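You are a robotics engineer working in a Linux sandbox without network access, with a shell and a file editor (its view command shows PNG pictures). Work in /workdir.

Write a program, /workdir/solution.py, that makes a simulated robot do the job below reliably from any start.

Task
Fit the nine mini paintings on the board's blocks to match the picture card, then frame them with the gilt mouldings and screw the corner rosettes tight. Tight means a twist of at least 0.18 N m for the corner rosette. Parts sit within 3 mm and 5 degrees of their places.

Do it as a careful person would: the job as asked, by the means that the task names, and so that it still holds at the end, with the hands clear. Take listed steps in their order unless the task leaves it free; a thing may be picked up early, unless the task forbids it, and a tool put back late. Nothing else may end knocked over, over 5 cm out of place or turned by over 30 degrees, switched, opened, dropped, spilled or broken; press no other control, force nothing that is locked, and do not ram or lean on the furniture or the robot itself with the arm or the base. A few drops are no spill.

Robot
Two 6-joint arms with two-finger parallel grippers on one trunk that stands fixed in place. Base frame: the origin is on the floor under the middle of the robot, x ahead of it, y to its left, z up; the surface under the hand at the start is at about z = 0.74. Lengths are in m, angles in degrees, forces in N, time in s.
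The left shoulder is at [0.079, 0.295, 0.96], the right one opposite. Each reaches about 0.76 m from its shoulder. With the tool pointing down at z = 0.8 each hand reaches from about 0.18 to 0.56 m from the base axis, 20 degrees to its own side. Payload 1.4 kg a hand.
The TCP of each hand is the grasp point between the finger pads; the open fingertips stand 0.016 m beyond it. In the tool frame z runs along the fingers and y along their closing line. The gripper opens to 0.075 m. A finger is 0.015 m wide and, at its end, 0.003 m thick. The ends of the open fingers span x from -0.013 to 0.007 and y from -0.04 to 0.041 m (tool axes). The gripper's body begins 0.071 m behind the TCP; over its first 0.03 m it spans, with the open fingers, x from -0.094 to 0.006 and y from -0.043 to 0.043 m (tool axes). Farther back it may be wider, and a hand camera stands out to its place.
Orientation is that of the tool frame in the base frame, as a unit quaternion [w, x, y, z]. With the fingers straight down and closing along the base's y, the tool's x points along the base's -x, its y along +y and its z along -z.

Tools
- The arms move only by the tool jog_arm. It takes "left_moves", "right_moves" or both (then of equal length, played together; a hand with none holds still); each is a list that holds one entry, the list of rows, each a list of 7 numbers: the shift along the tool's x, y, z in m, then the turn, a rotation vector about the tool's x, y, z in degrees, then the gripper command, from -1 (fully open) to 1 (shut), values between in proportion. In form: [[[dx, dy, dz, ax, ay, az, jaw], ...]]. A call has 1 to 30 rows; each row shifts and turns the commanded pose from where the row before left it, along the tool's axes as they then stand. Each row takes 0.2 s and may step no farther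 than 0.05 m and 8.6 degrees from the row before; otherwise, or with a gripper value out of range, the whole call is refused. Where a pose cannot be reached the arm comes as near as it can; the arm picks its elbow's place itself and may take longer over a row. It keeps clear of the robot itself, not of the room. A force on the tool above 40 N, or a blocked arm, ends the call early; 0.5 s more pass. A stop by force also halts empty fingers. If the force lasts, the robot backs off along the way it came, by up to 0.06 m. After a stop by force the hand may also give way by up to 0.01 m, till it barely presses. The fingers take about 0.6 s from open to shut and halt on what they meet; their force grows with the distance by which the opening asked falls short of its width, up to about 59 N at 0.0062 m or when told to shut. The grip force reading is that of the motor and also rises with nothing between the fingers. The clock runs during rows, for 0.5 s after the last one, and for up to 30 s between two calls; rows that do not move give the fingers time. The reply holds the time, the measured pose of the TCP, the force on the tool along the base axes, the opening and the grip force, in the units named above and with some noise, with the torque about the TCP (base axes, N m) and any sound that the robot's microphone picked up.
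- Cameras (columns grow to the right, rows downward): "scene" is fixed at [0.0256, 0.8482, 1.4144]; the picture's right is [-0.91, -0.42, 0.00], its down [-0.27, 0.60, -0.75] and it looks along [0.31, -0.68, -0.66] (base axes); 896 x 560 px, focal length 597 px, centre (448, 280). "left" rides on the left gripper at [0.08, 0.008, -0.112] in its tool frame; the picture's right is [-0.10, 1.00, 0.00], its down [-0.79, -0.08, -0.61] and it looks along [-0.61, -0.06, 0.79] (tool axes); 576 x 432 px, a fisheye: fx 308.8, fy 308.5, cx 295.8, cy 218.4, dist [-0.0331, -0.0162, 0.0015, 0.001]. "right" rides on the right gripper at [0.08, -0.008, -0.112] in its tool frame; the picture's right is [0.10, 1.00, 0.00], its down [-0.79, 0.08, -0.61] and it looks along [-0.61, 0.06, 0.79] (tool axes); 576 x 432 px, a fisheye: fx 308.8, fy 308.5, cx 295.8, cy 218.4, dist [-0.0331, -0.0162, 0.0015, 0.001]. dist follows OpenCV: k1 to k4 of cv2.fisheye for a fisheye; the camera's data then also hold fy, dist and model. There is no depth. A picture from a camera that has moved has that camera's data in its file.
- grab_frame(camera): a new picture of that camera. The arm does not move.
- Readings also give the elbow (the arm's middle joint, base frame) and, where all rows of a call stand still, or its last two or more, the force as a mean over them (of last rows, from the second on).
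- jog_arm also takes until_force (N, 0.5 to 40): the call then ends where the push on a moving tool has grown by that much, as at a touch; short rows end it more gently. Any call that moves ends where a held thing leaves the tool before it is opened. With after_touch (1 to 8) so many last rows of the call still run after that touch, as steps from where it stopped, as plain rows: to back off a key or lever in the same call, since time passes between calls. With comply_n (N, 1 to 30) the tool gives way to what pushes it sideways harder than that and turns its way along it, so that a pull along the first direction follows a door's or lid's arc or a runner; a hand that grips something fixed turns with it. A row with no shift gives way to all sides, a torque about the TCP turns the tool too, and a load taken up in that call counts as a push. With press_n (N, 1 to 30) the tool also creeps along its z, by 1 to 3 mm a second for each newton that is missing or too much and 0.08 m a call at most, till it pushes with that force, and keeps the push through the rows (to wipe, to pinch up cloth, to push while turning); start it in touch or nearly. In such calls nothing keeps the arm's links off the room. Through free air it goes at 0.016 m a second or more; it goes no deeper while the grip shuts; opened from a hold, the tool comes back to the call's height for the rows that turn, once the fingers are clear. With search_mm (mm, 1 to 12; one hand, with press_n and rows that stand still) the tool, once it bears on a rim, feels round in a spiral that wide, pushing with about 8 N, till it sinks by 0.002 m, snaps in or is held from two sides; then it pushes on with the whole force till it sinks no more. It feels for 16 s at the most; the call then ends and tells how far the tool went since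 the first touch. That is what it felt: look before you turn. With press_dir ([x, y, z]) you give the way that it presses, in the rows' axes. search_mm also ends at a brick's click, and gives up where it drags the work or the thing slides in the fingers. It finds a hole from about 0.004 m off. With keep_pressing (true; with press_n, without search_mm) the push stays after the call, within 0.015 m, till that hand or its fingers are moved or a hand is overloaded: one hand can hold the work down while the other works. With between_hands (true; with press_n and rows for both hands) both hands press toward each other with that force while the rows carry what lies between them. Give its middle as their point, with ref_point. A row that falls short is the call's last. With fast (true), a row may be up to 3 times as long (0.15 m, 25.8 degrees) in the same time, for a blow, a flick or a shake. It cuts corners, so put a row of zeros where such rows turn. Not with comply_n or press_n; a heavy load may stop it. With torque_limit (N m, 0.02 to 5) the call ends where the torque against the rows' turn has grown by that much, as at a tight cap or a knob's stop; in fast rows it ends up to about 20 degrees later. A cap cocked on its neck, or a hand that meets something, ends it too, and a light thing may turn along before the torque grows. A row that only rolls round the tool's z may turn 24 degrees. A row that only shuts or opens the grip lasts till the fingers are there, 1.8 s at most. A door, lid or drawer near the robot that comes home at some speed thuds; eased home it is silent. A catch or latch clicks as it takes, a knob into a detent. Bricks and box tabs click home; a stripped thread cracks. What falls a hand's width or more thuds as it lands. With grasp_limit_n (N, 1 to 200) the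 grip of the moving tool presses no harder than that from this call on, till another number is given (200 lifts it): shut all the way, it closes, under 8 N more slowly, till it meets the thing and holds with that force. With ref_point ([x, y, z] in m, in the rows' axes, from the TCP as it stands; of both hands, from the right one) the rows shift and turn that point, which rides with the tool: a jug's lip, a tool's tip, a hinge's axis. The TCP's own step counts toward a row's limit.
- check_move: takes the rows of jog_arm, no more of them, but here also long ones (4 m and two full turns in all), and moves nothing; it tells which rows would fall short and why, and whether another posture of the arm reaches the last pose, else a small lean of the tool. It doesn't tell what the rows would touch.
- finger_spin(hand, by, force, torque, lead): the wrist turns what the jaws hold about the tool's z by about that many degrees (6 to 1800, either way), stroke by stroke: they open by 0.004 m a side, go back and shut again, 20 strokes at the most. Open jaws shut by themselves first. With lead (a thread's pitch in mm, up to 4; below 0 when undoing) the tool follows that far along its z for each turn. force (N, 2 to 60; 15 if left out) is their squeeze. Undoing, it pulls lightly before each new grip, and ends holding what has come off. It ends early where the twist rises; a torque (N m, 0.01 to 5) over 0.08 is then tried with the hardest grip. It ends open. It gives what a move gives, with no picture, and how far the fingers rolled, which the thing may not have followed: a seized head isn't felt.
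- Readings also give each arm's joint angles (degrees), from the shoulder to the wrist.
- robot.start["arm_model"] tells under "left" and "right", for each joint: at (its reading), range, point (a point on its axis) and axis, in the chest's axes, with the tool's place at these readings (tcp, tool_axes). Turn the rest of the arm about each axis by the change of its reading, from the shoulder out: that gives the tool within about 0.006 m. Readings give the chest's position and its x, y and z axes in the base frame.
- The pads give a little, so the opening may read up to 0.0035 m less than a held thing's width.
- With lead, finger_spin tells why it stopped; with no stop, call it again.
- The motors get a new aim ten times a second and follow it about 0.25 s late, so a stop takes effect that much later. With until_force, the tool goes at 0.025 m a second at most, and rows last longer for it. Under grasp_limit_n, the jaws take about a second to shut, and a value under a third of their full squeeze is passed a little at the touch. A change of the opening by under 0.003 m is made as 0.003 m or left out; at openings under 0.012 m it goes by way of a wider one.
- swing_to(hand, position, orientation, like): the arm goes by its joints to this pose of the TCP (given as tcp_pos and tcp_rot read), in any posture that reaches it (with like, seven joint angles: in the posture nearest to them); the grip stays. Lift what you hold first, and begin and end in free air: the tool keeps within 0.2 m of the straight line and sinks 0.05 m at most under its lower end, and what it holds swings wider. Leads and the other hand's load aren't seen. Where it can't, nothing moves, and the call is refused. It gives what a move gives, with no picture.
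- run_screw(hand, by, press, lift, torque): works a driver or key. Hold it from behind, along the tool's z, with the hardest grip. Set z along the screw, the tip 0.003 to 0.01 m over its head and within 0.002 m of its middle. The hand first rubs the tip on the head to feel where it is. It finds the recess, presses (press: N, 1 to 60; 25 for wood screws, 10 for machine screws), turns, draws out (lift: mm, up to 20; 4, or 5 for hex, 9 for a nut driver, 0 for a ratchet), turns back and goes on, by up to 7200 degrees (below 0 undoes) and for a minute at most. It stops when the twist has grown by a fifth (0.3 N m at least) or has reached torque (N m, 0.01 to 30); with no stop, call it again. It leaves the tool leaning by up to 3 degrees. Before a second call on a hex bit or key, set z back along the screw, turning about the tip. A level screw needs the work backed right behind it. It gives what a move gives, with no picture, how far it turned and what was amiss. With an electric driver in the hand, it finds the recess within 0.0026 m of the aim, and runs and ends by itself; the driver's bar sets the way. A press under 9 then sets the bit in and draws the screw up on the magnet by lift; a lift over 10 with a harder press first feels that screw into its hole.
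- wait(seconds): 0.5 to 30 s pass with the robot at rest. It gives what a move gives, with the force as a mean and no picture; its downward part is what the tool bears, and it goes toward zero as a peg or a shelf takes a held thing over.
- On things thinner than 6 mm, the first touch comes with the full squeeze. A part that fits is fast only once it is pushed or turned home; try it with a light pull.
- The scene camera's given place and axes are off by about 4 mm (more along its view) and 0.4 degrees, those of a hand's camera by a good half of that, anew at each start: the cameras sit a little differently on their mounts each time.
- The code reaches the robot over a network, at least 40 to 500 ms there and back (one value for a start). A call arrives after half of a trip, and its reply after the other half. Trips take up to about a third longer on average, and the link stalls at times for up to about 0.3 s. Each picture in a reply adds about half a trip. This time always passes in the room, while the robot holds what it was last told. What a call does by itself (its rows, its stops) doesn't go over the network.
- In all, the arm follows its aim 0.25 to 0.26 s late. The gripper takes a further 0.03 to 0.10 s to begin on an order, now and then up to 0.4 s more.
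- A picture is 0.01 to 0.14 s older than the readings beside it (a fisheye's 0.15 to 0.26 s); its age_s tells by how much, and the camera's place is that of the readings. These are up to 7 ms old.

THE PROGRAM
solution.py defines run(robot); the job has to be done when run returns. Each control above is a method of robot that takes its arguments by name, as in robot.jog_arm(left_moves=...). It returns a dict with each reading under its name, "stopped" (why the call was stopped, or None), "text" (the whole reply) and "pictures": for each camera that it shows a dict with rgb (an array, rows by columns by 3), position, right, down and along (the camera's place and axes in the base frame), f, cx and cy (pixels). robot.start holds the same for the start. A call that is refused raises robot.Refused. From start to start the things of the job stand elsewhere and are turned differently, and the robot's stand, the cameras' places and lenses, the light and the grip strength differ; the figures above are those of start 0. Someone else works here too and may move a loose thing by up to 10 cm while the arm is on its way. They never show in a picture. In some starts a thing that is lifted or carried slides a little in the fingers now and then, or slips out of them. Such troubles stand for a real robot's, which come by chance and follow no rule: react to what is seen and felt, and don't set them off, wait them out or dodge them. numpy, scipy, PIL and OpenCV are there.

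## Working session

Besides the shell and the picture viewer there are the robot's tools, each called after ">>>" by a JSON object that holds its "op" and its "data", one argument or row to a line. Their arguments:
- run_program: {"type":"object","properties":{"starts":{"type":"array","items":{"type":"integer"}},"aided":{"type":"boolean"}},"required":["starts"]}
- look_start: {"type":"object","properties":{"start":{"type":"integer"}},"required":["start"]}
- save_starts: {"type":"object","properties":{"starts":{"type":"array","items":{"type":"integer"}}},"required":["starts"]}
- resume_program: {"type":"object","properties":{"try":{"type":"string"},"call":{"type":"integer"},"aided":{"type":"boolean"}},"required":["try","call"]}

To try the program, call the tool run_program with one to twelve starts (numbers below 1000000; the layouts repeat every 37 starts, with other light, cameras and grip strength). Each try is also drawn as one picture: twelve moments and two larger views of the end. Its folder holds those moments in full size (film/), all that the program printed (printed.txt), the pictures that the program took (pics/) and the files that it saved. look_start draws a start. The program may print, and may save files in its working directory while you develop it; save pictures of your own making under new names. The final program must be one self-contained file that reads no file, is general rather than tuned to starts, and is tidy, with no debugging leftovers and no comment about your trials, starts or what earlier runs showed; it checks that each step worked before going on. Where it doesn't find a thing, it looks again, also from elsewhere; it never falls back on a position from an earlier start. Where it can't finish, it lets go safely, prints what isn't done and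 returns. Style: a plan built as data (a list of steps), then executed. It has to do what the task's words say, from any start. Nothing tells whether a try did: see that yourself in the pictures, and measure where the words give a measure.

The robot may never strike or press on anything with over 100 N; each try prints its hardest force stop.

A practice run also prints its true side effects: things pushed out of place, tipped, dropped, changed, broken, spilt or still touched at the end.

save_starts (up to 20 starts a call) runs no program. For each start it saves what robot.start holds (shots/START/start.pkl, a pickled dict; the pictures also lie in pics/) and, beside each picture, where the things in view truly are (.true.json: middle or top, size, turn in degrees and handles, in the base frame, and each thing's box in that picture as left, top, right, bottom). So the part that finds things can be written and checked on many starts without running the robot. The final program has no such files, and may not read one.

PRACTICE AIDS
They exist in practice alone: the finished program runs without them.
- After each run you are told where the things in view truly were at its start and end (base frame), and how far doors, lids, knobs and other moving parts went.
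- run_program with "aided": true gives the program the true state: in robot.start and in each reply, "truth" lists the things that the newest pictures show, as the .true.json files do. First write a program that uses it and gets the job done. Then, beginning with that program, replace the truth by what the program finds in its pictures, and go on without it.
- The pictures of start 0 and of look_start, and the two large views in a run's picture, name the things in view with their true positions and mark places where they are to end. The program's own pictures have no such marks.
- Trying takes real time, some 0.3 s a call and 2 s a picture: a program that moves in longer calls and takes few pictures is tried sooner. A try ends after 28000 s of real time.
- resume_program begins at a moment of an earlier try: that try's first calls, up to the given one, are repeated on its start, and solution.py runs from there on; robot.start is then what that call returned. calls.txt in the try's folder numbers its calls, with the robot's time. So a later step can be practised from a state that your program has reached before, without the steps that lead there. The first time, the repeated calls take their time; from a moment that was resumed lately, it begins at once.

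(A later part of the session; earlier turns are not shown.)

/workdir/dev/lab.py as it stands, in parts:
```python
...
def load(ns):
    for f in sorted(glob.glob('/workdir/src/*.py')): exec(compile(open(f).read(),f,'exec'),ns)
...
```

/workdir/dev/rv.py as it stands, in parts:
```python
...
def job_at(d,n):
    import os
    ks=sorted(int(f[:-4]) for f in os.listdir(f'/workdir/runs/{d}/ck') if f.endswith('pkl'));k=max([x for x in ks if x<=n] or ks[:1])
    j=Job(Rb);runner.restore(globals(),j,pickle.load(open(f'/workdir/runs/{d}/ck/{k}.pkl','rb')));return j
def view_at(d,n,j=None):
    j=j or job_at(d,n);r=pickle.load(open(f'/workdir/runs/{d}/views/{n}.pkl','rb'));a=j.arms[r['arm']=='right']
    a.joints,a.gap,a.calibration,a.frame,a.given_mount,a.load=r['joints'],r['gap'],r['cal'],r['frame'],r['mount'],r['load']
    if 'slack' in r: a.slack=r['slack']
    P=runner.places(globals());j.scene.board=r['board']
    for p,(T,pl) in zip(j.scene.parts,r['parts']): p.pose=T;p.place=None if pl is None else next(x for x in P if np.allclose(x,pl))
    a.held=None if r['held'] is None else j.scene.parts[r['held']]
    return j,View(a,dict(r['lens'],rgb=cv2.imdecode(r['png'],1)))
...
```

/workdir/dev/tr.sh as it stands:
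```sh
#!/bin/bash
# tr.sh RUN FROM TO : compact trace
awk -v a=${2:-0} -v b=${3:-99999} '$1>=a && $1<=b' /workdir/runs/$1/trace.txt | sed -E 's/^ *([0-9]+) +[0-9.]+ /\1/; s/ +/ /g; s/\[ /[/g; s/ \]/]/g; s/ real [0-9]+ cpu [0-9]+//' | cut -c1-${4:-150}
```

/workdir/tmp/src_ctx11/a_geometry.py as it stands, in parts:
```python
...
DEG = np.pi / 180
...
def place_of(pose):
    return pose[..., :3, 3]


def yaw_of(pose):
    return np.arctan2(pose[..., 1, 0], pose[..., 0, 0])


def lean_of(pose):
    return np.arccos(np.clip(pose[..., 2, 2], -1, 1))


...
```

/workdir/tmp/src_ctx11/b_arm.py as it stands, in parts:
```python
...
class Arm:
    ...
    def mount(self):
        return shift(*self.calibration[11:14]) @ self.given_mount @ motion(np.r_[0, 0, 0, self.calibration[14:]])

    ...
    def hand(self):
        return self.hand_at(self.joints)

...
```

```bash
cd /workdir && grep "SETBACK\|=====" runs/045_start31/trace.txt | sed -E 's/ +/ /g; s/ real.*//' | cut -c1-110 | grep -B1 SETBACK | grep -v "^--" | head -20; a=$(grep -B30 "SETBACK" runs/045_start31/trace.txt | grep "===== check moulding 3" | head -1 | awk '{print $1}'); echo $a; dev/tr.sh 045_start31 $((a-12)) $((a+215)) 160 | grep -v "see_work\|steer\|see_load\|lower" | head -90
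```

```text
 713 1179.7 ===== check moulding 3
 726 1204.0 SETBACK Setback('the moulding does not sit in its place')
 738 1227.8 ===== lay moulding 3
 740 1232.8 SETBACK Setback('the moulding is not where it was')
 759 1286.1 ===== clear the board
 762 1297.9 SETBACK Setback('the moulding is not where it was')
 774 1325.1 ===== lay moulding 3
 781 1338.8 SETBACK Setback('the moulding is not where it was')
 793 1365.5 ===== lay moulding 3
 819 1425.1 SETBACK Setback('the moulding is not where it was')
 832 1459.0 ===== lay moulding 3
 834 1468.7 SETBACK Setback('the moulding is not where it was')
713
702 touch -1.4 kin [0.9 1.3 -1.8] Fz 1.4
704 is_fast True Fz -3.5 z-2.5
709 sits True [0. -0. -3.7 -0. 0. -0.] n27 s0.84 B [401.6 24. 740.9 0.4]
709 ===== check moulding 1
711 look_at left (0.490 0.035 0.883 h-15 t20) eye [-50. -137. 222.] n416 s0.87
711 gaps [-0.1 0.3] n75 s1.00
711 ===== check moulding 2
713 look_at left (0.403 0.166 0.880 h-90 t20) eye [12. 142. 220.] n935 s0.83
713 gaps [1.2 0.7] n67 s1.00
713 ===== check moulding 3
716 look_at right (0.403 -0.127 0.879 h89 t20) eye [-7. 150. 224.] n905 s0.82
716 gaps None n32 s0.47
718 look_at right (0.400 -0.124 0.879 h90 t20) eye [-6. 147. 223.] n911 s0.82
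718 gaps None n32 s0.47
720 look_at right (0.401 -0.124 0.877 h90 t20) eye [-6. 147. 221.] n912 s0.83
720 gaps None n31 s0.46
722 look_at right (0.379 -0.115 0.878 h45 t20) eye [101. 109. 223.] n1114 s0.95
722 gaps None n37 s0.54
724 look_at right (0.401 -0.124 0.877 h90 t20) eye [-5. 147. 221.] n887 s0.80
724 gaps None n29 s0.43
726 look_at right (0.394 -0.106 0.830 h60 t20) eye [59. 116. 174.] n873 s0.96
726 gaps None n35 s0.51
726 SETBACK Setback('the moulding does not sit in its place')
726 ===== recover
732 ===== find lost parts
732 find moulding
738 ===== lay moulding 3
738 take right moulding 13 from (0.482 -0.129 0.745 h-3 t10) to (0.514 -0.148 0.747 h-1 t10) stage e3.1
740 sight moulding FAIL [-5.4 -5.4 0.8 0. 0.2 1.6] n7 s0.07
740 sight rosette OK [1.8 -3.1 0.2 -0.2 -0.2 -0.] n62 s0.97
740 SETBACK Setback('the moulding is not where it was')
740 ===== recover
746 ===== find lost parts
746 find moulding
752 sight rosette OK [-0.1 -3.8 -1.4 0.1 -0.1 -0.] n64 s1.00
759 sight rosette OK [1.6 1.8 -0.8 -0. 0. -0.] n64 s1.00
759 ===== clear the board
759 take right moulding 13 from (0.349 -0.098 0.756 h-4 t10) to (0.421 -0.148 0.747 h-9 t10) final e1.6
762 sight moulding FAIL [-3.9 0.8 -1.5 -0.3 1. 0.3] n115 s0.62
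762 SETBACK Setback('the moulding is not where it was')
762 ===== recover
768 ===== find lost parts
768 find moulding
774 ===== lay moulding 3
774 push moulding (0.414 -0.115 0.740 h177 t0) (0.526 -0.119 0.740 h-138 t0) 0.04
776 sight moulding OK [4.3 -9.5 -0.6 0. -0.1 -0.1] n47 s0.92
781 sight moulding FAIL [-1. 1.1 0.1 0. 0.1 0.1] n51 s0.56
781 SETBACK Setback('the moulding is not where it was')
781 ===== recover
787 ===== find lost parts
787 find moulding
793 ===== lay moulding 3
793 push moulding (0.419 -0.120 0.739 h177 t0) (0.532 -0.124 0.739 h-118 t0) 0.02
796 sight moulding OK [10.3 -13.7 -1.2 0. -0.1 -0.5] n51 s0.94
799 sight moulding FAIL [-1.4 1.8 0.3 -0. 0.1 0.2] n56 s0.58
811 push (0.401 -0.110 0.740 h175 t-0)
811 take left moulding 13 from (0.347 -0.106 0.747 h-5 t10) to (0.347 -0.093 0.758 h0 t10) final e5.5
815 sight moulding OK [-9.6 -5.3 1.1 0. 0.5 0.3] n87 s0.96
819 sight moulding FAIL [10.4 -0.1 3. 0. 0.2 -0.] n100 s0.55
819 SETBACK Setback('the moulding is not where it was')
819 ===== recover
825 ===== find lost parts
825 find moulding
832 ===== lay moulding 3
832 push moulding (0.412 -0.123 0.740 h175 t-0) (0.524 -0.129 0.740 h-120 t0) 0.02
834 sight moulding FAIL [-5.4 -3.6 0.9 0. 0.1 1.] n3 s0.06
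834 SETBACK Setback('the moulding is not where it was')
834 ===== recover
840 ===== find lost parts
840 find moulding
846 sight rosette OK [-0.8 -7.5 -0.6 -0.3 -0.1 -0.] n64 s1.00
846 ===== lay moulding 3
846 push moulding (0.405 -0.115 0.740 h175 t-0) (0.518 -0.123 0.740 h-140 t0) 0.06
849 sight moulding OK [1.4 -6.6 0.1 0. 0. -0.2] n43 s0.91
854 sight moulding FAIL [-0.6 0.3 -0. 0. 0.1 0.] n50 s0.62
863 sight rosette OK [1.1 6. -1.2 -0.1 -0.1 0.] n64 s1.00
863 push (0.408 -0.315 0.735 h-111 t0)
863 take right moulding 13 from (0.389 -0.366 0.742 h69 t10) to (0.342 -0.094 0.759 h-1 t10) final e0.3
865 sight moulding OK [-1.4 -3.4 5.2 -0.1 -0.3 -0.2] n154 s0.83
867 sight moulding OK [0.2 -0.1 0.7 -0.1 -0. 0.1] n130 s0.76
870 grasp gap 0.023
899 look_at right (0.395 -0.087 0.833 h105 t5) eye [-28. 74. 204.] n906 s0.92
899 gaps [2.1 1.7] n66 s0.97
899 ===== check moulding 4
902 look_at left (0.255 0.021 0.877 h-0 t20) eye [5. 145. 218.] n948 s0.85
902 gaps [3. 0.4] n68 s1.00
902 ===== start rosette 2
902 take right rosette 10 from (0.441 -0.366 0.738 h0 t10) to (0.288 0.137 0.777 h44 t10) final e0.0
905 sight rosette OK [-0.7 3.8 4.6 0. -0.5 -0.] n64 s1.00
907 sight rosette OK [-0.3 -0.3 1.3 0.1 -0.3 0.] n63 s0.98
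```

```bash
cd /workdir/dev && cat rv.py | head -60; ls ../runs/045_start31/views | sed 's/.pkl//' | sort -n | awk '$1>=690 && $1<=870' | tr '\n' ' '
```

```text
"""replay helpers for traced runs"""
import sys; sys.path.insert(0,'/workdir/dev')
from lab import *
load(globals())
import runner
WANT_WP=False
START=pickle.load(open('/workdir/shots/0/start.pkl','rb'))
class Rb: start=START
def calls(d):
    f=open(f'/workdir/runs/{d}/calls.pkl','rb');o=[]
    while True:
        try: o.append(pickle.load(f))
        except EOFError: return o
def fmt(T): return np.round(step_of(T)/([MM]*3+[DEG]*3),1)
def job_at(d,n):
    import os
    ks=sorted(int(f[:-4]) for f in os.listdir(f'/workdir/runs/{d}/ck') if f.endswith('pkl'));k=max([x for x in ks if x<=n] or ks[:1])
    j=Job(Rb);runner.restore(globals(),j,pickle.load(open(f'/workdir/runs/{d}/ck/{k}.pkl','rb')));return j
def view_at(d,n,j=None):
    j=j or job_at(d,n);r=pickle.load(open(f'/workdir/runs/{d}/views/{n}.pkl','rb'));a=j.arms[r['arm']=='right']
    a.joints,a.gap,a.calibration,a.frame,a.given_mount,a.load=r['joints'],r['gap'],r['cal'],r['frame'],r['mount'],r['load']
    if 'slack' in r: a.slack=r['slack']
    P=runner.places(globals());j.scene.board=r['board']
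    for p,(T,pl) in zip(j.scene.parts,r['parts']): p.pose=T;p.place=None if pl is None else next(x for x in P if np.allclose(x,pl))
    a.held=None if r['held'] is None else j.scene.parts[r['held']]
    return j,View(a,dict(r['lens'],rgb=cv2.imdecode(r['png'],1)))
def overlay(v,items=(),S=2,clear=None,crop=None):
    im=cv2.resize(v.lens['rgb'],None,fx=S,fy=S,interpolation=cv2.INTER_CUBIC)
    cs,_=cv2.findContours(cv2.resize(v.clear if clear is None else clear,None,fx=S,fy=S),cv2.RETR_LIST,cv2.CHAIN_APPROX_NONE);cv2.drawContours(im,cs,-1,(255,0,255),1)
    for sh,T in items:
        P=visible_edges(sh,apply(inv(T),place_of(v.camera)))[0]
        for u in (v.pixels(apply(T,P))+.5)*S-.5: cv2.circle(im,tuple(np.round(u*16).astype(int)),12,(0,255,0),-1,cv2.LINE_AA,4)
    if crop is not None:
        c=np.round(v.pixels(np.array(crop[0]))*S).astype(int);h=int(crop[1]*S);im=cv2.copyMakeBorder(im,h,h,h,h,0);c=np.clip(c,0,[int(576*S),int(432*S)]);im=im[c[1]:c[1]+2*h,c[0]:c[0]+2*h]
    return im
def show(d,ns,cols=2,S=1.3,crop=None):
    ims=[]
    for n in ns:
        j,v=view_at(d,n);it=[(BOARD+j.scene.shape_of(j.scene.fitted()),j.scene.board)]+[(p.shape,p.pose) for p in j.scene.loose() if p.pose is not None]
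        if v.arm.held: it.append((v.arm.held.shape,v.hand@v.arm.load))
        im=overlay(v,it,S,crop=crop and (place_of(v.hand),crop));cv2.putText(im,str(n),(5,20),0,.7,(255,255,0),2);ims.append(im)
    sheet(ims,'/workdir/tmp/a.png',cols)
def probe_im(v,shape,T,clear,S=3,win=2.5):
    p=Probes(v,shape,T,clear,8);off,st=p.nearest(win);P,O,_=visible_edges(shape,apply(inv(T),place_of(v.camera)));U=v.pixels(apply(T,P))
    im=cv2.resize(v.lens['rgb'],None,fx=S,fy=S,interpolation=cv2.INTER_CUBIC)
    for u,o,s,ok in zip(U,off,st,p.usable):
        if ok: cv2.circle(im,tuple(np.round(((u+.5)*S-.5)*16).astype(int)),16,(0,255,0) if abs(o)<1 and s>.4 else (255,0,0) if s<=.4 else (0,255,255) if o>0 else (255,0,255),-1,cv2.LINE_AA,4)
    U=U[p.usable];lo=np.maximum((U.min(0)-15)*S,0).astype(int);hi=((U.max(0)+15)*S).astype(int);return im[lo[1]:hi[1],lo[0]:hi[0]]
if __name__=='__main__':
    a=sys.argv;show(a[1],[int(x) for x in a[2].split(',')],int(a[3]) if len(a)>3 else 2,float(a[4]) if len(a)>4 else 1.3,int(a[5]) if len(a)>5 else None)
690 694 699 709 711 713 716 718 720 722 724 726 734 736 738 740 748 750 752 755 757 759 762 770 772 774 776 781 789 791 793 796 799 811 815 819 828 830 832 834 842 844 846 849 854 863 865 867 
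```

```bash
cd /workdir/dev && python rv.py 045_start31 699,709,716,738,740,759,762,781,819 3 1.0
```

```text
(no output)
```

View /workdir/tmp/a.png

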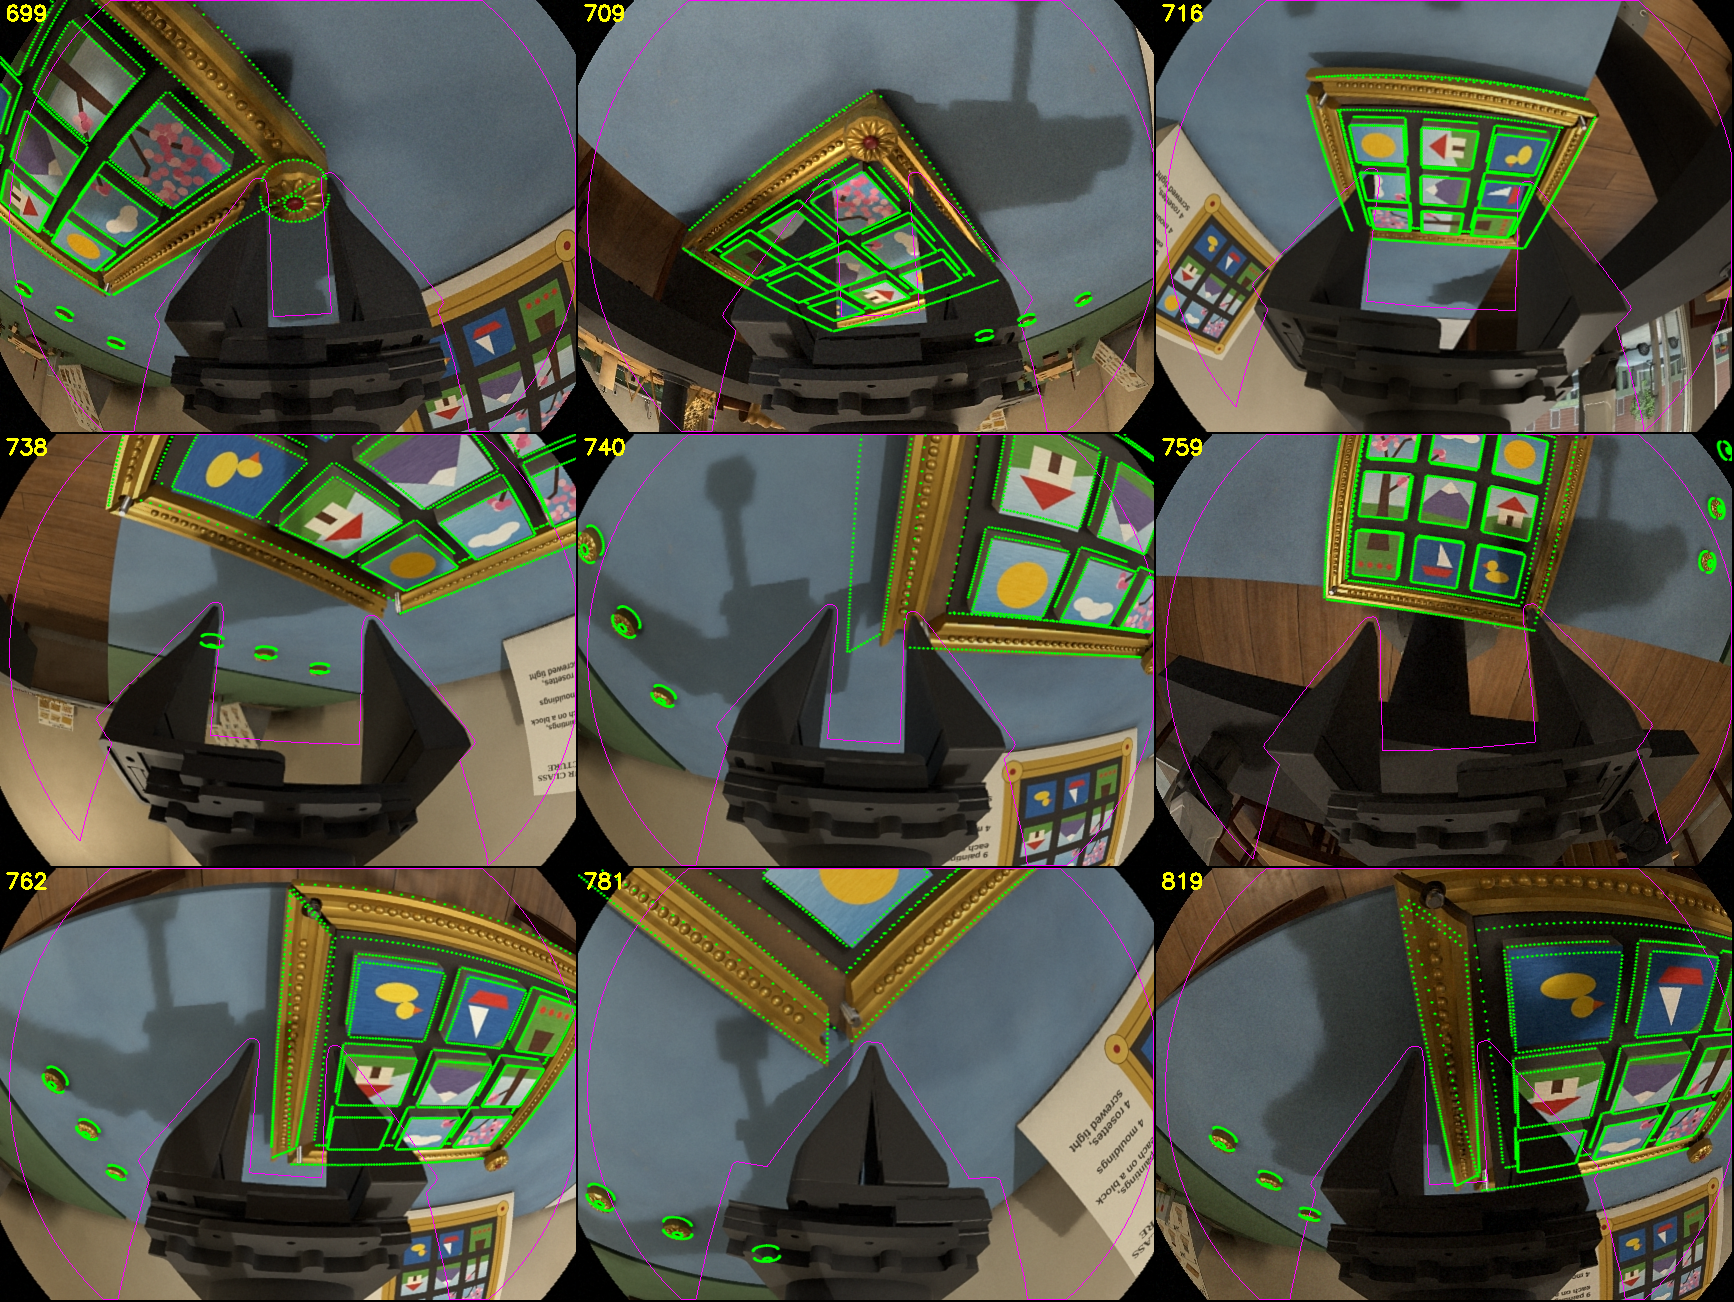

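```bash
cd /workdir/dev && ls ../runs/045_start25/views | sed 's/.pkl//' | sort -n | awk '$1>=150 && $1<=175 || $1>=420 && $1<=490' | tr '\n' ' '; python rv.py 045_start25 156,424,440,463,469 3 1.0;  dev/tr.sh 045_start25 459 490 170 2>/dev/null; ./tr.sh 045_start25 459 490 170 | head -12; ./tr.sh 045_start29 0 9999 150 | awk '/start rosette 4/{c++} c==1' | head -50
```

```text
151 156 165 167 169 171 175 424 433 435 440 449 451 463 469 478 481 484 459 ===== fit painting 2
459 push painting (0.189 0.158 0.741 h-76 t0) (0.196 0.185 0.741 h-56 t0) 0.02
463 sight painting OK [-2.3 -0.2 2.2 0.1 -0.6 -0.2] n68 s0.82
469 sight painting OK [0.1 -0.1 -0.7 -0.1 -0. 0.2] n66 s0.79
473 lower [-1.8 1.5 2.8 0.5 0. 0.1] True
478 push (0.198 0.145 0.743 h-77 t0)
478 take left painting 1 from (0.197 0.144 0.746 h13 t-25) to (0.248 0.193 0.743 h20 t-25) stage e6.0
481 sight painting OK [0.9 -2.1 -1.3 -0.1 -0. 0.5] n100 s1.00
484 sight painting OK [0.1 0.2 0.8 -0.1 -0.3 -0.] n100 s1.00
488 lower [-1.4 0.4 1.4 0. 0.2 -0.] True
863 ===== start rosette 4
863 take right rosette 16 from (0.304 -0.201 0.741 h0 t10) to (0.511 -0.090 0.776 h120 t10) final e0.2
865 sight rosette OK [1.8 -1.9 -0.5 0. -0.2 -0.] n64 s1.00
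867 sight rosette OK [-0.3 0.6 0.4 0.2 -0.1 0.] n63 s0.98
868 lower [-0.3 -0.6 0.5 -0.1 0.2 0.] True
869 grasp gap 0.0306
871 see_load [-0.2 -2.7] p9.2 s0.98
874 see_work [1.4 -0.7 20.2 0.1 0. 120.1] B [397.2 24.6 -0.2] n304 s0.77 F [0.2 0.1 0.4] L [-0.1 -2.7] p9.2 s0.94
877 see_work [1.7 5.7 5.7 -0. -0.4 120.2] B [398.7 23.4 -0.1] n290 s0.91 F [-1.2 -0.7 -0.1] L [-0.1 -2.7] p9.2 s0.94
880 touch -2.1 kin [0.8 0.8 -2.6] Fz 2.6
883 see_work [-6.9 -2.7 3.8 0.4 0.4 119.8] B [399.1 22.7 -0.1] n234 s0.89 F [1.9 1.1 -0.1] L [-0. -2.7] p9.2 s0.94
885 touch -0.9 kin [-0.8 0.8 -1.3] Fz 3.0
888 see_work [1.1 0.8 9.1 -0.3 -0.5 120.1] B [398.4 24. -0.2] n282 s0.91 F [-1.1 -0.7 -0.1] L [-1.1 -1.1] p9.2 s0.94
891 touch -0.3 kin [-0.6 2.7 -1.1] Fz 5.5
894 see_work [-5. 2. 2.8 0.9 0.8 120.1] B [398.1 23.7 -0.2] n256 s0.90 F [-0.6 -0.8 -0.5] L [-1.1 -1.1] p9.2 s0.94
896 touch -0.6 kin [0.4 -0.6 -1.2] Fz 3.5
899 see_work [-3. 2.2 5.6 0.2 0.1 119.9] B [399.2 22.6 -0.1] n274 s0.90 F [-0.1 -0.4 -1.1] L [-1. -1.1] p9.2 s1.00
901 touch -0.3 kin [0.5 2. -0.8] Fz 2.4
904 see_work [-3.9 1.3 1.9 0.4 0.4 120.] B [398.3 24. -0.] n259 s0.91 F [-1. 0.2 0.3] L [-0.9 -1.1] p9.2 s0.97
907 touch -0.2 kin [-1.5 -0.3 -0.4] Fz 2.4
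910 see_work [-0.8 -0. 4.7 0.4 0.2 119.9] B [397.7 24.2 -0.3] n248 s0.83 F [-0.4 0.6 -1.4] L [-2. -1.1] p9.2 s0.78
911 touch -1.1 kin [-1.5 0.2 -0.8] Fz -0.8
914 see_work [-2.9 2. 4.9 0.3 0.2 120.2] B [397.4 24. -0.3] n256 s0.86 F [-0.2 -0.5 -0.2] L [-2.1 -1.1] p9.2 s0.78
917 touch -0.7 kin [-0.8 -0.9 -1.1] Fz 3.8
920 see_work [-5. 0.6 1. 0. 0.2 119.8] B [397.6 23.8 -0.1] n250 s0.90 F [0. -0.7 0.2] L [-2.1 -1.1] p9.2 s0.78
922 touch 0.5 kin [-0.3 -0.1 0.2] Fz 2.3
925 see_work [-1.6 3.4 6.2 0. -0.1 120.3] B [398. 23.6 -0.3] n280 s0.90 F [-0.4 0. -1.] L [-2. -1.1] p9.2 s0.78
927 touch 0.3 kin [0.1 1.8 -0.] Fz 1.7
930 see_work [-0.9 4.1 7. 0.4 0. 120.2] B [399.4 22.6 -0.4] n295 s0.91 F [-1.2 -1.1 0.] L [-2.1 -1.1] p9.2 s0.78
933 touch -0.6 kin [-0.3 1. -0.7] Fz 1.0
936 see_work [-2.7 -1.2 4.9 0.2 0.1 119.7] B [397.8 24.1 -0.2] n261 s0.90 F [0.7 0.3 0.] L [-2. -1.1] p9.2 s0.78
938 touch 0.6 kin [0.2 -0.9 0.3] Fz 2.4
941 see_work [-2.7 5.1 6.9 0.5 -0.2 120.4] B [397.9 23.6 -0.5] n294 s0.90 F [-1. -0.6 0.1] L [-2. -1.1] p9.2 s0.78
944 touch 0.2 kin [0.1 -2.2 -0.3] Fz 3.2
947 see_work [1. 4.1 9. -0. -0.5 119.9] B [399.4 21.9 -0.6] n298 s0.89 F [-0.7 -0.3 -0.2] L [-1.9 -1.1] p9.2 s0.78
949 touch -0.3 kin [1. 1.4 -1.1] Fz 4.0
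952 see_work [-3.9 -0.9 3.7 0.4 -0. 120.] B [398.4 22.8 -0.5] n251 s0.91 F [0.8 -0.1 -0.8] L [-0.7 -1.1] p9.2 s0.97
955 touch -0.1 kin [-0.7 -2.3 -0.4] Fz 3.1
958 see_work [-2.1 0.8 5.2 0. -0.1 120.] B [397.5 22.6 -0.4] n261 s0.90 F [1.4 0.3 -0.4] L [-0.4 -1.1] p9.2 s0.94
959 touch 0.5 kin [0.3 0.3 0.] Fz 2.9
962 see_work [-0.4 1.9 8.5 -0.1 0.1 120.1] B [398.8 21.3 -0.8] n280 s0.91 F [-1.3 -0.2 0.1] L [-0.4 -1.1] p9.2 s0.84
965 touch 1.1 kin [-0.3 0.9 0.7] Fz 2.6
968 see_work [-1.3 0.5 3.9 0.2 0.1 120.] B [397.4 22.7 -0.5] n263 s0.91 F [1.3 1.4 -0.3] L [-0.5 -1.1] p9.2 s0.91
970 touch -0.4 kin [-0.9 0.7 -0.8] Fz 3.4
973 see_work [-4.2 2.3 2.2 0.3 0.2 120.2] B [398.4 21.7 -0.7] n253 s0.90 F [-0.6 -0.3 -0.8] L [-0.4 -1.1] p9.2 s0.97
976 touch 1.0 kin [-0.5 -1.8 1.1] Fz 0.3
979 see_work [-1.4 1.1 7.6 0.2 -0.2 119.8] B [397.4 22.9 -0.5] n279 s0.91 F [1.2 -0.3 -0.4] L [-0.5 -1.1] p9.2 s0.97
980 touch 0.8 kin [0. -2.6 0.8] Fz 0.4
980 SETBACK Setback('the rosette does not go onto its stud')
980 ===== recover
```

View /workdir/tmp/a.png

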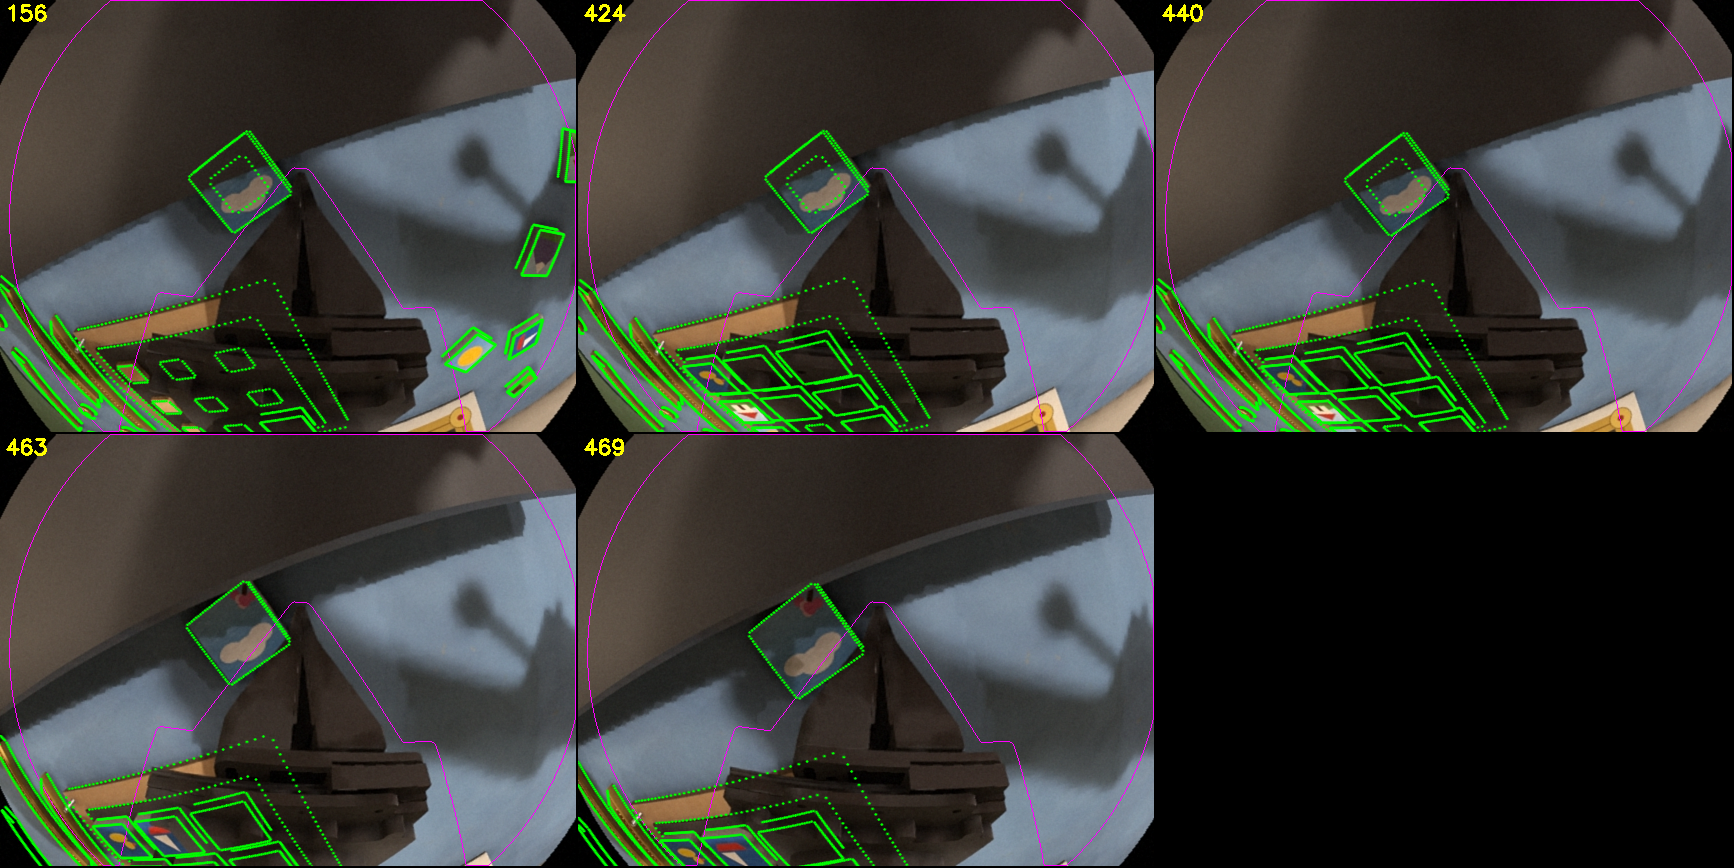

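```bash
cd /workdir && sed -n 1,175p src/d_vision.py
```

```text
# --------------------------------------------------------------------------------------- vision

OPPONENT = np.array([(0.2, 0.2, 0.2), (0.7, 0, -0.7), (-0.6, 1.2, -0.6)], np.float32).T


@dataclass
class Fit:
    """A pose found in a picture, its covariance, and the number and share of edges that bear it out."""
    pose: np.ndarray
    covariance: np.ndarray
    count: int
    support: float


class View:
    """One picture of a hand camera, with the arm's state at that moment."""

    def __init__(self, arm, picture):
        self.arm, self.joints, self.lens = arm, arm.joints.copy(), picture
        self.rgb = cv2.GaussianBlur(picture["rgb"].astype(np.float32), (0, 0), 0.6)
        rows, columns = np.indices(self.rgb.shape[:2])
        self.clear = (np.hypot((columns - picture["cx"]) / picture["f"], (rows - picture["cy"]) / picture["fy"]) < 0.93
                      ).astype(np.uint8)
        for points in (finger_points(arm.gap, 1), finger_points(arm.gap, -1), palm_points(arm.gap)):
            self.clear = self.without([apply(self.hand, points)])

    @property
    def hand(self):
        return self.arm.hand_at(self.joints)

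    @property
    def camera(self):
        return self.hand @ self.arm.mount()

    def pixels(self, points):
        x, y, z = np.moveaxis(apply(inv(self.camera), points), -1, 0)
        off_axis = np.hypot(x, y) + 1e-12
        angle = np.minimum(np.arctan2(off_axis, z), 1.4)
        scale = angle * np.polyval([*self.lens["dist"][::-1], 1], angle ** 2) / off_axis
        return np.stack([self.lens["f"] * x * scale + self.lens["cx"], self.lens["fy"] * y * scale + self.lens["cy"]], -1)

    def without(self, bodies):
        """The mask of usable pixels, less those that the hulls of these sets of points cover."""
        clear = self.clear.copy()
        for points in bodies:
            corners = points[cv2.convexHull(self.pixels(points).astype(np.float32), returnPoints=False)[:, 0]]
            border = np.linspace(corners, np.roll(corners, -1, 0), 8, axis=1).reshape(-1, 3)
            border = np.round(self.pixels(border)).astype(np.int32)
            cv2.polylines(cv2.fillPoly(clear, [border], 0), [border], True, 0, 5)
        return clear

    def shows(self, points, hands=None):
        """Whether these points are in plain sight, or would be with the hand in other poses."""
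        pixels = self.pixels(points if hands is None else apply(self.hand @ inv(hands), points))
        return sample(self.clear, pixels.reshape(-1, len(points), 2)).reshape(pixels.shape[:-1]) > 0

    def steepness(self, pose):
        """The sine of the angle at which the camera looks down on a place."""
        return unit(place_of(self.camera) - place_of(pose))[2]

    def flatten(self, plane, half, grain, clear=None):
        """The picture as it falls on a plane (columns along its x, rows along its y), and where it is usable."""
        steps = [np.arange(-round(h / grain), round(h / grain) + 1) * grain for h in np.broadcast_to(half, 2)]
        x, y = np.meshgrid(*steps)
        pixels = self.pixels(apply(plane, np.stack([x, y, 0 * x], -1)))
        return sample(self.rgb, pixels), sample(self.clear if clear is None else clear, pixels).astype(np.float32)


def sample(image, pixels):
    return cv2.remap(image, pixels.astype(np.float32), None, cv2.INTER_LINEAR)


def contrasts(rgb, usable, width):
    """Local colour contrast: it hardly depends on exposure, colour cast or shade."""
    def mean(sigma):
        return cv2.GaussianBlur(logs, (0, 0), sigma) / (cv2.GaussianBlur(usable, (0, 0), sigma)[..., None] + 1e-4)
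    logs = np.log(rgb + 8) @ OPPONENT * usable[..., None]
    contrast = 5 * (mean(0.6) - mean(width))
    return contrast / np.sqrt(1 + (contrast ** 2).sum(-1, keepdims=True)) * usable[..., None]


class Pattern:
    """What a thing looks like from above, for finding it roughly anywhere on a plane."""

    def __init__(self, shape, grain, width):
        self.outline, self.grain, self.width = shape[0].outline, grain, width
        self.reach = int(norm(shape[0].outline, axis=1).max() / grain + 2 * width)
        size = 8 * self.reach + 1
        rgb, self.footprint = np.full((size, size, 3), shape[0].ground or BLUE, np.float32), np.zeros((size, size), np.float32)
        for prism in shape:
            corners = np.round(prism.outline / grain * 4).astype(np.int32) + 4 * self.reach
            cv2.fillPoly(self.footprint, [corners], 1)
            if prism.ground:
                cv2.fillPoly(rgb, [corners], prism.colour)
            else:
                warp = cv2.getAffineTransform(np.float32(box(0.5, None, 0.5, 0.5)[:3] * (len(prism.colour) - 1)), np.float32(corners[:3]))
                cv2.warpAffine(prism.colour, warp, (size, size), rgb, borderMode=cv2.BORDER_TRANSPARENT)
        rgb = cv2.GaussianBlur(rgb, (0, 0), 1.5)[::4, ::4]
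        self.footprint = cv2.dilate(self.footprint[::4, ::4], np.ones((2 * int(width) + 1,) * 2))
        self.contrasts = contrasts(rgb, np.ones_like(self.footprint), width) * self.footprint[..., None]

    def turned(self, yaw):
        warp = cv2.getRotationMatrix2D((self.reach, self.reach), -yaw / DEG, 1)
        return [cv2.warpAffine(layer, warp, self.footprint.shape) for layer in (self.contrasts, self.footprint)]


def search(view, patterns, plane, half, yaws, most=1, clear=None):
    """The best matches of each pattern on a plane: (score up to 1, pattern's index, pose on the plane)."""
    grain, reach = patterns[0].grain, patterns[0].reach
    seen = contrasts(*view.flatten(plane, np.add(half, reach * grain), grain, clear), patterns[0].width)
    scores = np.zeros((len(patterns), len(yaws), seen.shape[0] - 2 * reach, seen.shape[1] - 2 * reach), np.float32)
    for k, yaw in enumerate(yaws):
        turned = [pattern.turned(yaw) for pattern in patterns]
        energy = cv2.matchTemplate((seen ** 2).sum(-1), turned[0][1], cv2.TM_CCORR)
        for index, (wanted, _) in enumerate(turned):
            scores[index, k] = 2 * cv2.matchTemplate(seen, wanted, cv2.TM_CCORR) / (energy + (wanted ** 2).sum())
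    matches = []
    for index, score in enumerate(scores):
        best = score.max(0)
        for _ in range(most):
            row, column = np.unravel_index(best.argmax(), best.shape)
            x, y = (np.array([column, row]) - np.array(best.shape[::-1]) // 2) * grain
            pose = upright(x, y, 0, yaws[score[:, row, column].argmax()])
            matches.append((float(best[row, column]), index, plane @ pose))
            taken = 1.8 * patterns[index].outline @ pose[:2, :2].T / grain + (column, row)
            cv2.fillPoly(best, [np.round(taken).astype(np.int32)], -1)
    return sorted(matches, key=lambda match: -match[0])


def visible_edges(shape, eye):
    """Edge points that an eye sees, their outward directions and the colour steps across them (0: any)."""
    edges = []
    for index, prism in enumerate(shape):
        points, outward, sides = prism.rim
        bottoms, tops, dark = (np.broadcast_to(value, len(prism.outline))[sides] for value in (prism.bottom, prism.top, prism.dark_sides))
        facing = ((eye[:2] - points) * outward[:, :2]).sum(1) > 0
        steps, shown = 0 * outward, sides >= 0
        if prism.ground:
            change = np.log(np.broadcast_to(np.add(prism.ground, 8), (len(prism.outline), 3))[sides] / np.add(prism.colour, 8))
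            steps, shown = change - 0.7 * change.mean(1, keepdims=True), change.any(1)
            steps /= (steps * change).sum(1, keepdims=True) + 1e-9
        for heights, chosen in ((np.where(facing, bottoms, tops), shown), (tops, shown & facing & dark)):
            edges.append(np.c_[points, heights, outward, steps, [index] * len(points)][chosen])
    edges = np.vstack(edges)
    for index, prism in enumerate(shape):
        below = np.flatnonzero((edges[:, 2] < np.min(prism.top) - 0.5 * MM) & (edges[:, 9] != index) & np.less(prism.bottom, prism.top).all())
        points = edges[below, :3]
        through = points + (eye - points) * ((np.min(prism.top) - points[:, 2:]) / (eye[2] - points[:, 2:]))
        edges = np.delete(edges, below[prism.covers(np.linspace(points, through, 4)[1:, :, :2], 1.5 * MM).any(0)], 0)
    return np.split(edges[:, :9], 3, axis=1)


class Probes:
    """The picture along short lines across the edges of a shape at a supposed pose."""

    def __init__(self, view, shape, pose, clear, length):
        points, outward, steps = visible_edges(shape, apply(inv(pose), place_of(view.camera)))
        pixels = view.pixels(apply(pose, points))
        along, out = (view.pixels(apply(pose, points + 1e-4 * way)) - pixels for way in (np.cross((0, 0, 1), outward), outward))
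        across = unit(along[:, ::-1] * (1, -1))
        across *= np.sign((across * out).sum(1))[:, None]
        self.tolerance = np.hypot(1, 0.5 * MM * (across * out).sum(1) / 1e-4)
        self.offsets = np.arange(-length, length + 0.25, 0.5)
        lines = pixels[:, None] + across[:, None] * np.arange(-length - 2, length + 2.25, 0.5)[:, None]
        colours, usable = sample(view.rgb, lines) + 8, sample(clear, lines)
        usable = usable[:, 2:-6] * usable[:, 6:-2]
        self.slopes = np.stack([((view.pixels(apply(pose @ motion(1e-6 * way), points)) - pixels) * across).sum(1) / 1e-6
                                for way in np.eye(6)], 1)
        change = np.log(colours[:, 8:] / colours[:, :-8])
        signed = steps.any(1)[:, None]
        strength = np.where(signed, 2 * (change * steps[:, None]).sum(-1), 5 * norm(change @ OPPONENT, axis=-1) - 0.2)
        self.strength = np.tanh(np.maximum(strength, 0)) * usable
        self.rise = colours[:, 6:-2] - colours[:, 2:-6]
        self.weights = np.where(signed[..., None], steps[:, None], change @ OPPONENT @ OPPONENT.T) / (colours[:, 8:] + colours[:, :-8])
        self.usable = usable[:, len(self.offsets) // 2] > 0
```

```bash
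cd /workdir/dev && python - <<'E'
from rv import *
for n in (156,424,463,469,481):
    j,v=view_at('045_start25',n);print(n,place_of(v.camera).round(3),place_of(v.hand).round(3),round(yaw_of(v.hand)/DEG),round(lean_of(v.hand)/DEG))
import glob,os
# how often is the camera behind x=.16 in all views
for d in sorted(glob.glob('/workdir/runs/045_*')):
    d=os.path.basename(d);j=job_at(d,500);o=[]
    for f in glob.glob(f'/workdir/runs/{d}/views/*.pkl'):
        r=pickle.load(open(f,'rb'));a=j.arms[r['arm']=='right'];a.joints,a.calibration,a.frame,a.given_mount=r['joints'],r['cal'],r['frame'],r['mount']
        c=place_of(a.hand@a.mount())
        if c[0]<.165 and abs(c[1])<.46: o.append((int(os.path.basename(f)[:-4]),round(c[0],3),round(c[2],2)))
    print(d,[(a,float(b),float(c)) for a,b,c in sorted(o)][:12])
E
```

```text
156 [0.1 0.2 0.9] [0.2 0.2 0.8] -25 15
424 [0.1 0.2 0.9] [0.2 0.2 0.8] -26 15
463 [0.2 0.2 0.9] [0.2 0.2 0.8] -26 25
469 [0.2 0.2 0.9] [0.2 0.2 0.8] -26 25
481 [0.2 0.1 0.9] [0.2 0.1 0.8] 13 26
045_start21 [(662, 0.138, 0.97), (728, 0.139, 0.97), (810, 0.14, 0.97), (855, 0.14, 0.97), (945, 0.14, 0.97), (953, 0.136, 0.97), (1089, 0.14, 0.97), (1227, 0.143, 0.97), (1344, 0.144, 0.97)]
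045_start24 [(26, 0.13, 0.99), (64, 0.165, 0.92), (683, 0.127, 0.97), (691, 0.126, 0.97), (781, 0.13, 0.97), (840, 0.131, 0.97), (885, 0.128, 0.97), (986, 0.13, 0.97), (993, 0.13, 0.97), (1146, 0.133, 0.97), (1268, 0.133, 0.98), (1418, 0.129, 0.97)]
045_start25 [(67, 0.142, 0.99), (156, 0.147, 0.95), (165, 0.079, 0.97), (424, 0.148, 0.94), (433, 0.079, 0.97), (440, 0.147, 0.94), (449, 0.08, 0.97), (720, 0.141, 0.97), (942, 0.139, 0.97), (1001, 0.138, 0.97), (1069, 0.136, 0.97), (1175, 0.136, 0.97)]
045_start26 [(26, 0.1, 0.99), (65, 0.104, 0.99), (683, 0.14, 0.97), (758, 0.139, 0.97), (809, 0.137, 0.97), (876, 0.137, 0.97), (970, 0.136, 0.97), (977, 0.136, 0.97), (1119, 0.142, 0.97), (1233, 0.144, 0.97), (1359, 0.141, 0.97), (1541, 0.142, 0.97)]
045_start28 [(686, 0.142, 0.97), (901, 0.137, 0.97), (1095, 0.14, 0.97), (1102, 0.14, 0.97)]
045_start29 [(700, 0.138, 0.97), (773, 0.139, 0.97), (822, 0.135, 0.97), (863, 0.138, 0.97), (1009, 0.134, 0.97), (1089, 0.138, 0.97), (1097, 0.132, 0.97), (1245, 0.138, 0.97), (1632, 0.135, 0.97)]
045_start30 [(771, 0.144, 0.97), (849, 0.143, 0.97), (907, 0.141, 0.97), (955, 0.139, 0.97), (1056, 0.143, 0.97), (1063, 0.141, 0.97), (1437, 0.134, 0.97), (1601, 0.135, 0.97), (1747, 0.131, 0.97), (1908, 0.133, 0.97), (1977, 0.135, 0.97)]
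045_start31 [(630, 0.14, 0.97), (638, 0.139, 0.97), (902, 0.14, 0.97), (943, 0.138, 0.97), (1003, 0.14, 0.97), (1010, 0.135, 0.97), (1017, 0.138, 0.97), (1024, 0.137, 0.97), (1031, 0.138, 0.97), (1119, 0.141, 0.97), (1126, 0.137, 0.97), (1285, 0.141, 0.97)]
```

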